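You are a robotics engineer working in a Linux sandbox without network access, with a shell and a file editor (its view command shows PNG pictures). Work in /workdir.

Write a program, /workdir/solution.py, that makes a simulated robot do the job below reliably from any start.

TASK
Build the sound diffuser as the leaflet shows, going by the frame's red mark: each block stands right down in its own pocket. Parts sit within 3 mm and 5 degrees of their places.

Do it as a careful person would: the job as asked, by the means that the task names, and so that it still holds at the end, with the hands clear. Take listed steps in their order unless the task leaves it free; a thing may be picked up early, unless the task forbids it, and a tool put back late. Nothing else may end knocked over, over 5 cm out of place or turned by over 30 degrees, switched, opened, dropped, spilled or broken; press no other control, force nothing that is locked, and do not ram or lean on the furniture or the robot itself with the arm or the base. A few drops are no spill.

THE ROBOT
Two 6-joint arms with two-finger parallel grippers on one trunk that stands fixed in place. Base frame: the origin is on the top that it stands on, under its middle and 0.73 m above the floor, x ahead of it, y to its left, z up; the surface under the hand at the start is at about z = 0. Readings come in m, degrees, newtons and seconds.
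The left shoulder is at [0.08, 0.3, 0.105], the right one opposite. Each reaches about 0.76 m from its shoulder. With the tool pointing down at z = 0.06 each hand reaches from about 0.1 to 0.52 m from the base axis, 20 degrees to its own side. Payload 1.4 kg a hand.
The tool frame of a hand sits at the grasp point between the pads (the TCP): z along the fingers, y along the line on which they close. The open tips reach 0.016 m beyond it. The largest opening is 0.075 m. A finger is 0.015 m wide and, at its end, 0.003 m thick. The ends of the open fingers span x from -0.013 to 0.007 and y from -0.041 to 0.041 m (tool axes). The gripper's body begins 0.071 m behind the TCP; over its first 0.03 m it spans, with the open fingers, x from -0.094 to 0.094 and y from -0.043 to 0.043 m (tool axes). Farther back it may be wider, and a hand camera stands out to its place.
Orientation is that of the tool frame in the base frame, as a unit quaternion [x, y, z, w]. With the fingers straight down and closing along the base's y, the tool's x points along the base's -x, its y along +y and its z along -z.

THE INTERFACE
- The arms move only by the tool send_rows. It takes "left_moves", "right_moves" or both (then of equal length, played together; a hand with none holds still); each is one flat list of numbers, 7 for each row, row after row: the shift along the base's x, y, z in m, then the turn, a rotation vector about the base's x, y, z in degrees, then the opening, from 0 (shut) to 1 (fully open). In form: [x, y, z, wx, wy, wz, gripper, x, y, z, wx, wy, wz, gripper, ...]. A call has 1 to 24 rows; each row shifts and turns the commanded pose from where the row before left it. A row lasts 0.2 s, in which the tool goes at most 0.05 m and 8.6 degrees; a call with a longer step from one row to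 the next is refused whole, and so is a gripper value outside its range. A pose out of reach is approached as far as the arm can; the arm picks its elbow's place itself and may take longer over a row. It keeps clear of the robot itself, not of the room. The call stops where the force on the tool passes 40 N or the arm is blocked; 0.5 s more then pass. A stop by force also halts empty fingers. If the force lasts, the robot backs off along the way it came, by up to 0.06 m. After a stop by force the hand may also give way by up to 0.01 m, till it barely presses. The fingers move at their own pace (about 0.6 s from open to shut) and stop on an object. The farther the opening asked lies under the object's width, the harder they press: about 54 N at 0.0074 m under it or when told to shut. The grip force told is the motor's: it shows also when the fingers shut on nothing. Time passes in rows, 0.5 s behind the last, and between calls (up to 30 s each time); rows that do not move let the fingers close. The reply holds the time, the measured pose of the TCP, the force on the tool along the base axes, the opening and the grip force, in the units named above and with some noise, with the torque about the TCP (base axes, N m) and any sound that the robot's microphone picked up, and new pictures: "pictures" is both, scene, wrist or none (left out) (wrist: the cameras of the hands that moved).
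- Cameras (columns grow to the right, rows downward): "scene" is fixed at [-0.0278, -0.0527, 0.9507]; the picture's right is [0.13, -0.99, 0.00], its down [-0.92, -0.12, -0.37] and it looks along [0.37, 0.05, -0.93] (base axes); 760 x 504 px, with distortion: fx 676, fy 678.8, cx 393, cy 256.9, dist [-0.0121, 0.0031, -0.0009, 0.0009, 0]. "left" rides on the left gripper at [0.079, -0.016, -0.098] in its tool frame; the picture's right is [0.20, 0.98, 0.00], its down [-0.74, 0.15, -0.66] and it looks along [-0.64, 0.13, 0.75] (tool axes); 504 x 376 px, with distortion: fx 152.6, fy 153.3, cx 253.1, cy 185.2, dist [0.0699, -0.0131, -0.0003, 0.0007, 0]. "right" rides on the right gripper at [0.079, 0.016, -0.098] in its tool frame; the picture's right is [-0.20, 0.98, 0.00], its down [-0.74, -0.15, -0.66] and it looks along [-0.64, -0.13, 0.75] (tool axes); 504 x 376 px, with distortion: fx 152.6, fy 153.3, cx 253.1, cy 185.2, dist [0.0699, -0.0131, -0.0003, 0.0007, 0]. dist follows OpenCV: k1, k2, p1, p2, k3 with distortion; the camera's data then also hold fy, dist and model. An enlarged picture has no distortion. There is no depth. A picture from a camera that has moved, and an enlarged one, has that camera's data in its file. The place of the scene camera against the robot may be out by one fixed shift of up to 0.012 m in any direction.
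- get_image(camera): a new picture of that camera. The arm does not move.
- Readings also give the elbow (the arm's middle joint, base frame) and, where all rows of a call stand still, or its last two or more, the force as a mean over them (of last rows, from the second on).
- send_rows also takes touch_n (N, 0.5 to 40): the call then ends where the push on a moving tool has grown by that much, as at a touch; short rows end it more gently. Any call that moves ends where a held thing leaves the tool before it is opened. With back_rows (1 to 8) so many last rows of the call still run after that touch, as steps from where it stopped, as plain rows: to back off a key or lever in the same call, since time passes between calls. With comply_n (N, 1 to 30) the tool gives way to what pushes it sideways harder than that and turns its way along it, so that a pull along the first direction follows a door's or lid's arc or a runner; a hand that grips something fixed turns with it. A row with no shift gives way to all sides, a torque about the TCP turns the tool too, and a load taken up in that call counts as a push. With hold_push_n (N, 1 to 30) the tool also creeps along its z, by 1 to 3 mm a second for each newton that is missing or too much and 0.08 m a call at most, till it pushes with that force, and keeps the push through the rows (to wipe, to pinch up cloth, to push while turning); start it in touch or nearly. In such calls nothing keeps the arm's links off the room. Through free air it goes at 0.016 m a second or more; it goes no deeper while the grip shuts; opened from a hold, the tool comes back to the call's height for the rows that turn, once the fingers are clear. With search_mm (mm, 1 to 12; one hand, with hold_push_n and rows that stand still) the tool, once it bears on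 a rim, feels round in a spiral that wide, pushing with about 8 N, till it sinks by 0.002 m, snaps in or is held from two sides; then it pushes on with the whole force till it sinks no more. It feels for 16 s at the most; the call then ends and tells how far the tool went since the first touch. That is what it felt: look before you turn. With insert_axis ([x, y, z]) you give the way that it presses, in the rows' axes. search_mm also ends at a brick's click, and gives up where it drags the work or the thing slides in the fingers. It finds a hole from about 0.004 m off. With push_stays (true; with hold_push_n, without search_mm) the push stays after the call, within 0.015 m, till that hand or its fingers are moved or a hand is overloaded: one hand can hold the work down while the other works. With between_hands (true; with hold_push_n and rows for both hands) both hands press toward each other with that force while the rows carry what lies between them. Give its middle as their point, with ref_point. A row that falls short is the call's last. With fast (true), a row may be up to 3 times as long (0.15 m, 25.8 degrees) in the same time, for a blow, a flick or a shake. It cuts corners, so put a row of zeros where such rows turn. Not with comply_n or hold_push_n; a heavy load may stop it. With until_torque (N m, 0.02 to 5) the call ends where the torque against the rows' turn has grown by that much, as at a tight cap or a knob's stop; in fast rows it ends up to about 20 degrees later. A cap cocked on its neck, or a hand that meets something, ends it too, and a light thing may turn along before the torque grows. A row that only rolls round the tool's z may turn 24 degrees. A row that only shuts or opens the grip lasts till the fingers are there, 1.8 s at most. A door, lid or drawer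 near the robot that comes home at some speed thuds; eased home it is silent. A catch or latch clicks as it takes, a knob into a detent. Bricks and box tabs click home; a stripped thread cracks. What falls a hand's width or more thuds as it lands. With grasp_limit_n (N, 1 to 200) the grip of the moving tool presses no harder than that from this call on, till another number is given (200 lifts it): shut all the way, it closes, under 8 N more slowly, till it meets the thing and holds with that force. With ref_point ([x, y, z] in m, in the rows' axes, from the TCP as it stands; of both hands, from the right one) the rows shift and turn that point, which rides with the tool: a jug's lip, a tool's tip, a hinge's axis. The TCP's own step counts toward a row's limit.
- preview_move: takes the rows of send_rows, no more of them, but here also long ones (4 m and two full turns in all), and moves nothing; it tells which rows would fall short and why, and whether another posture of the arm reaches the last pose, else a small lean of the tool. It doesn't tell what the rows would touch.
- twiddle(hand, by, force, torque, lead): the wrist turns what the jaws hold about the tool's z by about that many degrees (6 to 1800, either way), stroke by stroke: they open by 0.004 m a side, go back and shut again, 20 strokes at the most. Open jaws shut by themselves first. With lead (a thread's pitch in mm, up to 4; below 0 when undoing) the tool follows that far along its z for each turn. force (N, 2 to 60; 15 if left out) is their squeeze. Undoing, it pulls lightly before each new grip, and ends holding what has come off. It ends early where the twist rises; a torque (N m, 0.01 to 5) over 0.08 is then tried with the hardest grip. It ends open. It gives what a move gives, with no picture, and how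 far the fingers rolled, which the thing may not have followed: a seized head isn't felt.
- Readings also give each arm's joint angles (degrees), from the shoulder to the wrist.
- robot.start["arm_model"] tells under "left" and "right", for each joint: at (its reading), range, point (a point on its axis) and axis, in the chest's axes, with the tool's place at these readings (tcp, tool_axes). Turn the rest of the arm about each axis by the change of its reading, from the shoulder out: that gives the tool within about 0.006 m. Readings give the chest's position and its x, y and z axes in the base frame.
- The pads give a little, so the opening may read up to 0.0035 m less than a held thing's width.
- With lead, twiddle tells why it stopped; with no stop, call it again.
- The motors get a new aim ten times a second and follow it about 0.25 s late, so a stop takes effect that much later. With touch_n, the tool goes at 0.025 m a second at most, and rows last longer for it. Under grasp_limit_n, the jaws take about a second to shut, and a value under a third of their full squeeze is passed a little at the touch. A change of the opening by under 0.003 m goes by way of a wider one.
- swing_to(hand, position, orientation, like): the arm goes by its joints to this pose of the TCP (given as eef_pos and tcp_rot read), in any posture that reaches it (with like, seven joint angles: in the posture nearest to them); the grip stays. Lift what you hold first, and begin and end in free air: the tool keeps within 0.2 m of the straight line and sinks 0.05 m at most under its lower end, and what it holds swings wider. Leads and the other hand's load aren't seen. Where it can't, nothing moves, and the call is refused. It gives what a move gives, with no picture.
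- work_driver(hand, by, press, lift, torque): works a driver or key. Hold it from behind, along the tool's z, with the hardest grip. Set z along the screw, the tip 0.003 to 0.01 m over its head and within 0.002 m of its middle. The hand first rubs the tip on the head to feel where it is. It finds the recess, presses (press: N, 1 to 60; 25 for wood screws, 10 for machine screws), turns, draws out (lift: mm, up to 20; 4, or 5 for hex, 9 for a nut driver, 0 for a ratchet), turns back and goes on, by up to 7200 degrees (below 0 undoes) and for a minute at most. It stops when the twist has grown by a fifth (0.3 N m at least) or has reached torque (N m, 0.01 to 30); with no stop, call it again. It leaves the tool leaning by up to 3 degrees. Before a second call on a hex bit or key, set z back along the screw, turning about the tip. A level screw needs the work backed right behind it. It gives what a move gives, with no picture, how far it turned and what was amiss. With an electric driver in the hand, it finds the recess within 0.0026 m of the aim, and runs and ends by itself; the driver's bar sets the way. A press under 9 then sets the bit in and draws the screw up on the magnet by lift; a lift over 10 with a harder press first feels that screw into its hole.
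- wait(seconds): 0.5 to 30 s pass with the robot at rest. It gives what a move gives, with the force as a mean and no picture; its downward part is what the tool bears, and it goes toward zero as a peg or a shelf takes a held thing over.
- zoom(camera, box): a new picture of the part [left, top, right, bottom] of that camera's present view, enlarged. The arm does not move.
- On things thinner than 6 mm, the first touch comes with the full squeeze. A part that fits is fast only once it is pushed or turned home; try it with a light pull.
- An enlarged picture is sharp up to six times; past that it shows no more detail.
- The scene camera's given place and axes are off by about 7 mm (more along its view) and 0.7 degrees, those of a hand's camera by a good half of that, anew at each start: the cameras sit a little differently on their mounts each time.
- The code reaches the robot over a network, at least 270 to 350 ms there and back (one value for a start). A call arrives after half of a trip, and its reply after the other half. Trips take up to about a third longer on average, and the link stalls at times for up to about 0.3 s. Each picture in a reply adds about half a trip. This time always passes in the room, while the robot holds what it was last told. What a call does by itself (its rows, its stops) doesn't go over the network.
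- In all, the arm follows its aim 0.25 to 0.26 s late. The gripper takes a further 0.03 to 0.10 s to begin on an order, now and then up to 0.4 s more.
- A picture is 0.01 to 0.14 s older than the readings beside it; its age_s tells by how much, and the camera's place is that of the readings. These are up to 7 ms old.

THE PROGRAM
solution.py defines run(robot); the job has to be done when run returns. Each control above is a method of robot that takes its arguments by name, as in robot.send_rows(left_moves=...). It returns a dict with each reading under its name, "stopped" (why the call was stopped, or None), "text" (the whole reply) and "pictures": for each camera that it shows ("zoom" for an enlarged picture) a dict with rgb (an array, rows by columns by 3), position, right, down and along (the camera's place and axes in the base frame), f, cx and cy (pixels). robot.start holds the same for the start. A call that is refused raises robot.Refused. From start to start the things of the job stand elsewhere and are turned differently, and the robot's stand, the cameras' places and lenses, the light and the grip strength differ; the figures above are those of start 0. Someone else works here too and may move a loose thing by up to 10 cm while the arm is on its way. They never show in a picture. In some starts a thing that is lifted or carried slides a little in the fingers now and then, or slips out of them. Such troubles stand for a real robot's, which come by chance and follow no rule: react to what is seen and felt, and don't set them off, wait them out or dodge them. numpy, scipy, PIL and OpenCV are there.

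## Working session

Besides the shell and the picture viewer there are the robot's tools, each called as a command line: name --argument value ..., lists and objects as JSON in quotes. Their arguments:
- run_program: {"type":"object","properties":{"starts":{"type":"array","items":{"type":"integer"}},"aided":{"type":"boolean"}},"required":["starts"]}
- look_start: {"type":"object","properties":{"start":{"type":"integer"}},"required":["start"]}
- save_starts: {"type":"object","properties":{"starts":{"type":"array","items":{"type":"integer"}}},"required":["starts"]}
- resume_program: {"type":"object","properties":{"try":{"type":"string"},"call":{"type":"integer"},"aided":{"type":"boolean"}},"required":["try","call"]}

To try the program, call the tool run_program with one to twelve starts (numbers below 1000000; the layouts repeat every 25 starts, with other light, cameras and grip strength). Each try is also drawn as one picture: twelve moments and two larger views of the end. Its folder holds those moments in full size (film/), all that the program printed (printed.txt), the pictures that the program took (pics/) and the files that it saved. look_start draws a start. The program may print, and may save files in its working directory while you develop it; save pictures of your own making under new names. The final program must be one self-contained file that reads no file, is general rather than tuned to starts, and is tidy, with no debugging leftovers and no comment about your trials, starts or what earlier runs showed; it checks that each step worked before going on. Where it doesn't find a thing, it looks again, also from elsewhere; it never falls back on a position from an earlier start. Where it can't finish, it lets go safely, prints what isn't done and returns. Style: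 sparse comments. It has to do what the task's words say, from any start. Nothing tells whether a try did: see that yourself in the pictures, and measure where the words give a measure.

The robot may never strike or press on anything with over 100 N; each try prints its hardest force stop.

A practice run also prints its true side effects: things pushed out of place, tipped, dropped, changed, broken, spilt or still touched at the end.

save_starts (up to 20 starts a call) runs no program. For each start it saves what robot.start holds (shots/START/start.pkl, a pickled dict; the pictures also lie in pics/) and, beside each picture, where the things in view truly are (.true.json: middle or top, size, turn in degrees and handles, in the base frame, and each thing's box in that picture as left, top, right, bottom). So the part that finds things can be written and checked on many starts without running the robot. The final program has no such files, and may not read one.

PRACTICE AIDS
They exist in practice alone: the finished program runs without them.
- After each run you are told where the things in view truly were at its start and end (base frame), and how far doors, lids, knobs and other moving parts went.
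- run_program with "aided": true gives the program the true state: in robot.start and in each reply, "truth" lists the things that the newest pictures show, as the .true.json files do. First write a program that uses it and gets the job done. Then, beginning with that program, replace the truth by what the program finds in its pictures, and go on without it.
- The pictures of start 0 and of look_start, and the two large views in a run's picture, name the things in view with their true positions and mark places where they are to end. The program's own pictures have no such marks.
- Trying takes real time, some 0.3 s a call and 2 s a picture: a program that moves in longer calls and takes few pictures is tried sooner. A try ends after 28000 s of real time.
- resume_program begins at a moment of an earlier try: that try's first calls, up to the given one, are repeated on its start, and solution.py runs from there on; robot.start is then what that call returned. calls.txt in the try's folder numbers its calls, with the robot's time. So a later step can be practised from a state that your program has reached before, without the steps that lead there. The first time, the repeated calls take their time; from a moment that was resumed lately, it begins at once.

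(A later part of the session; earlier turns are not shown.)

View /workdir/runs/047_start105020/film.png

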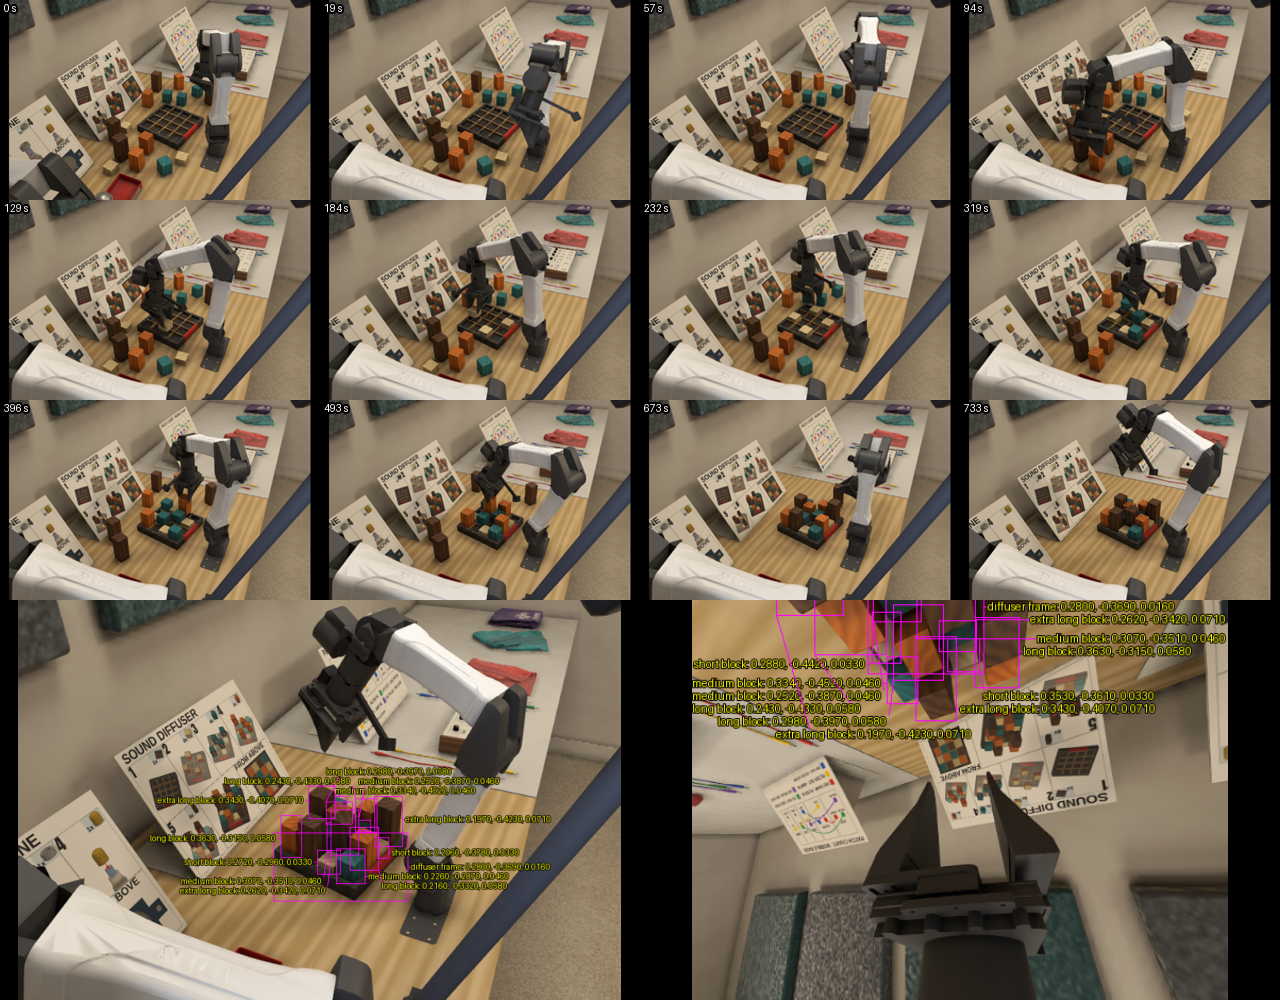

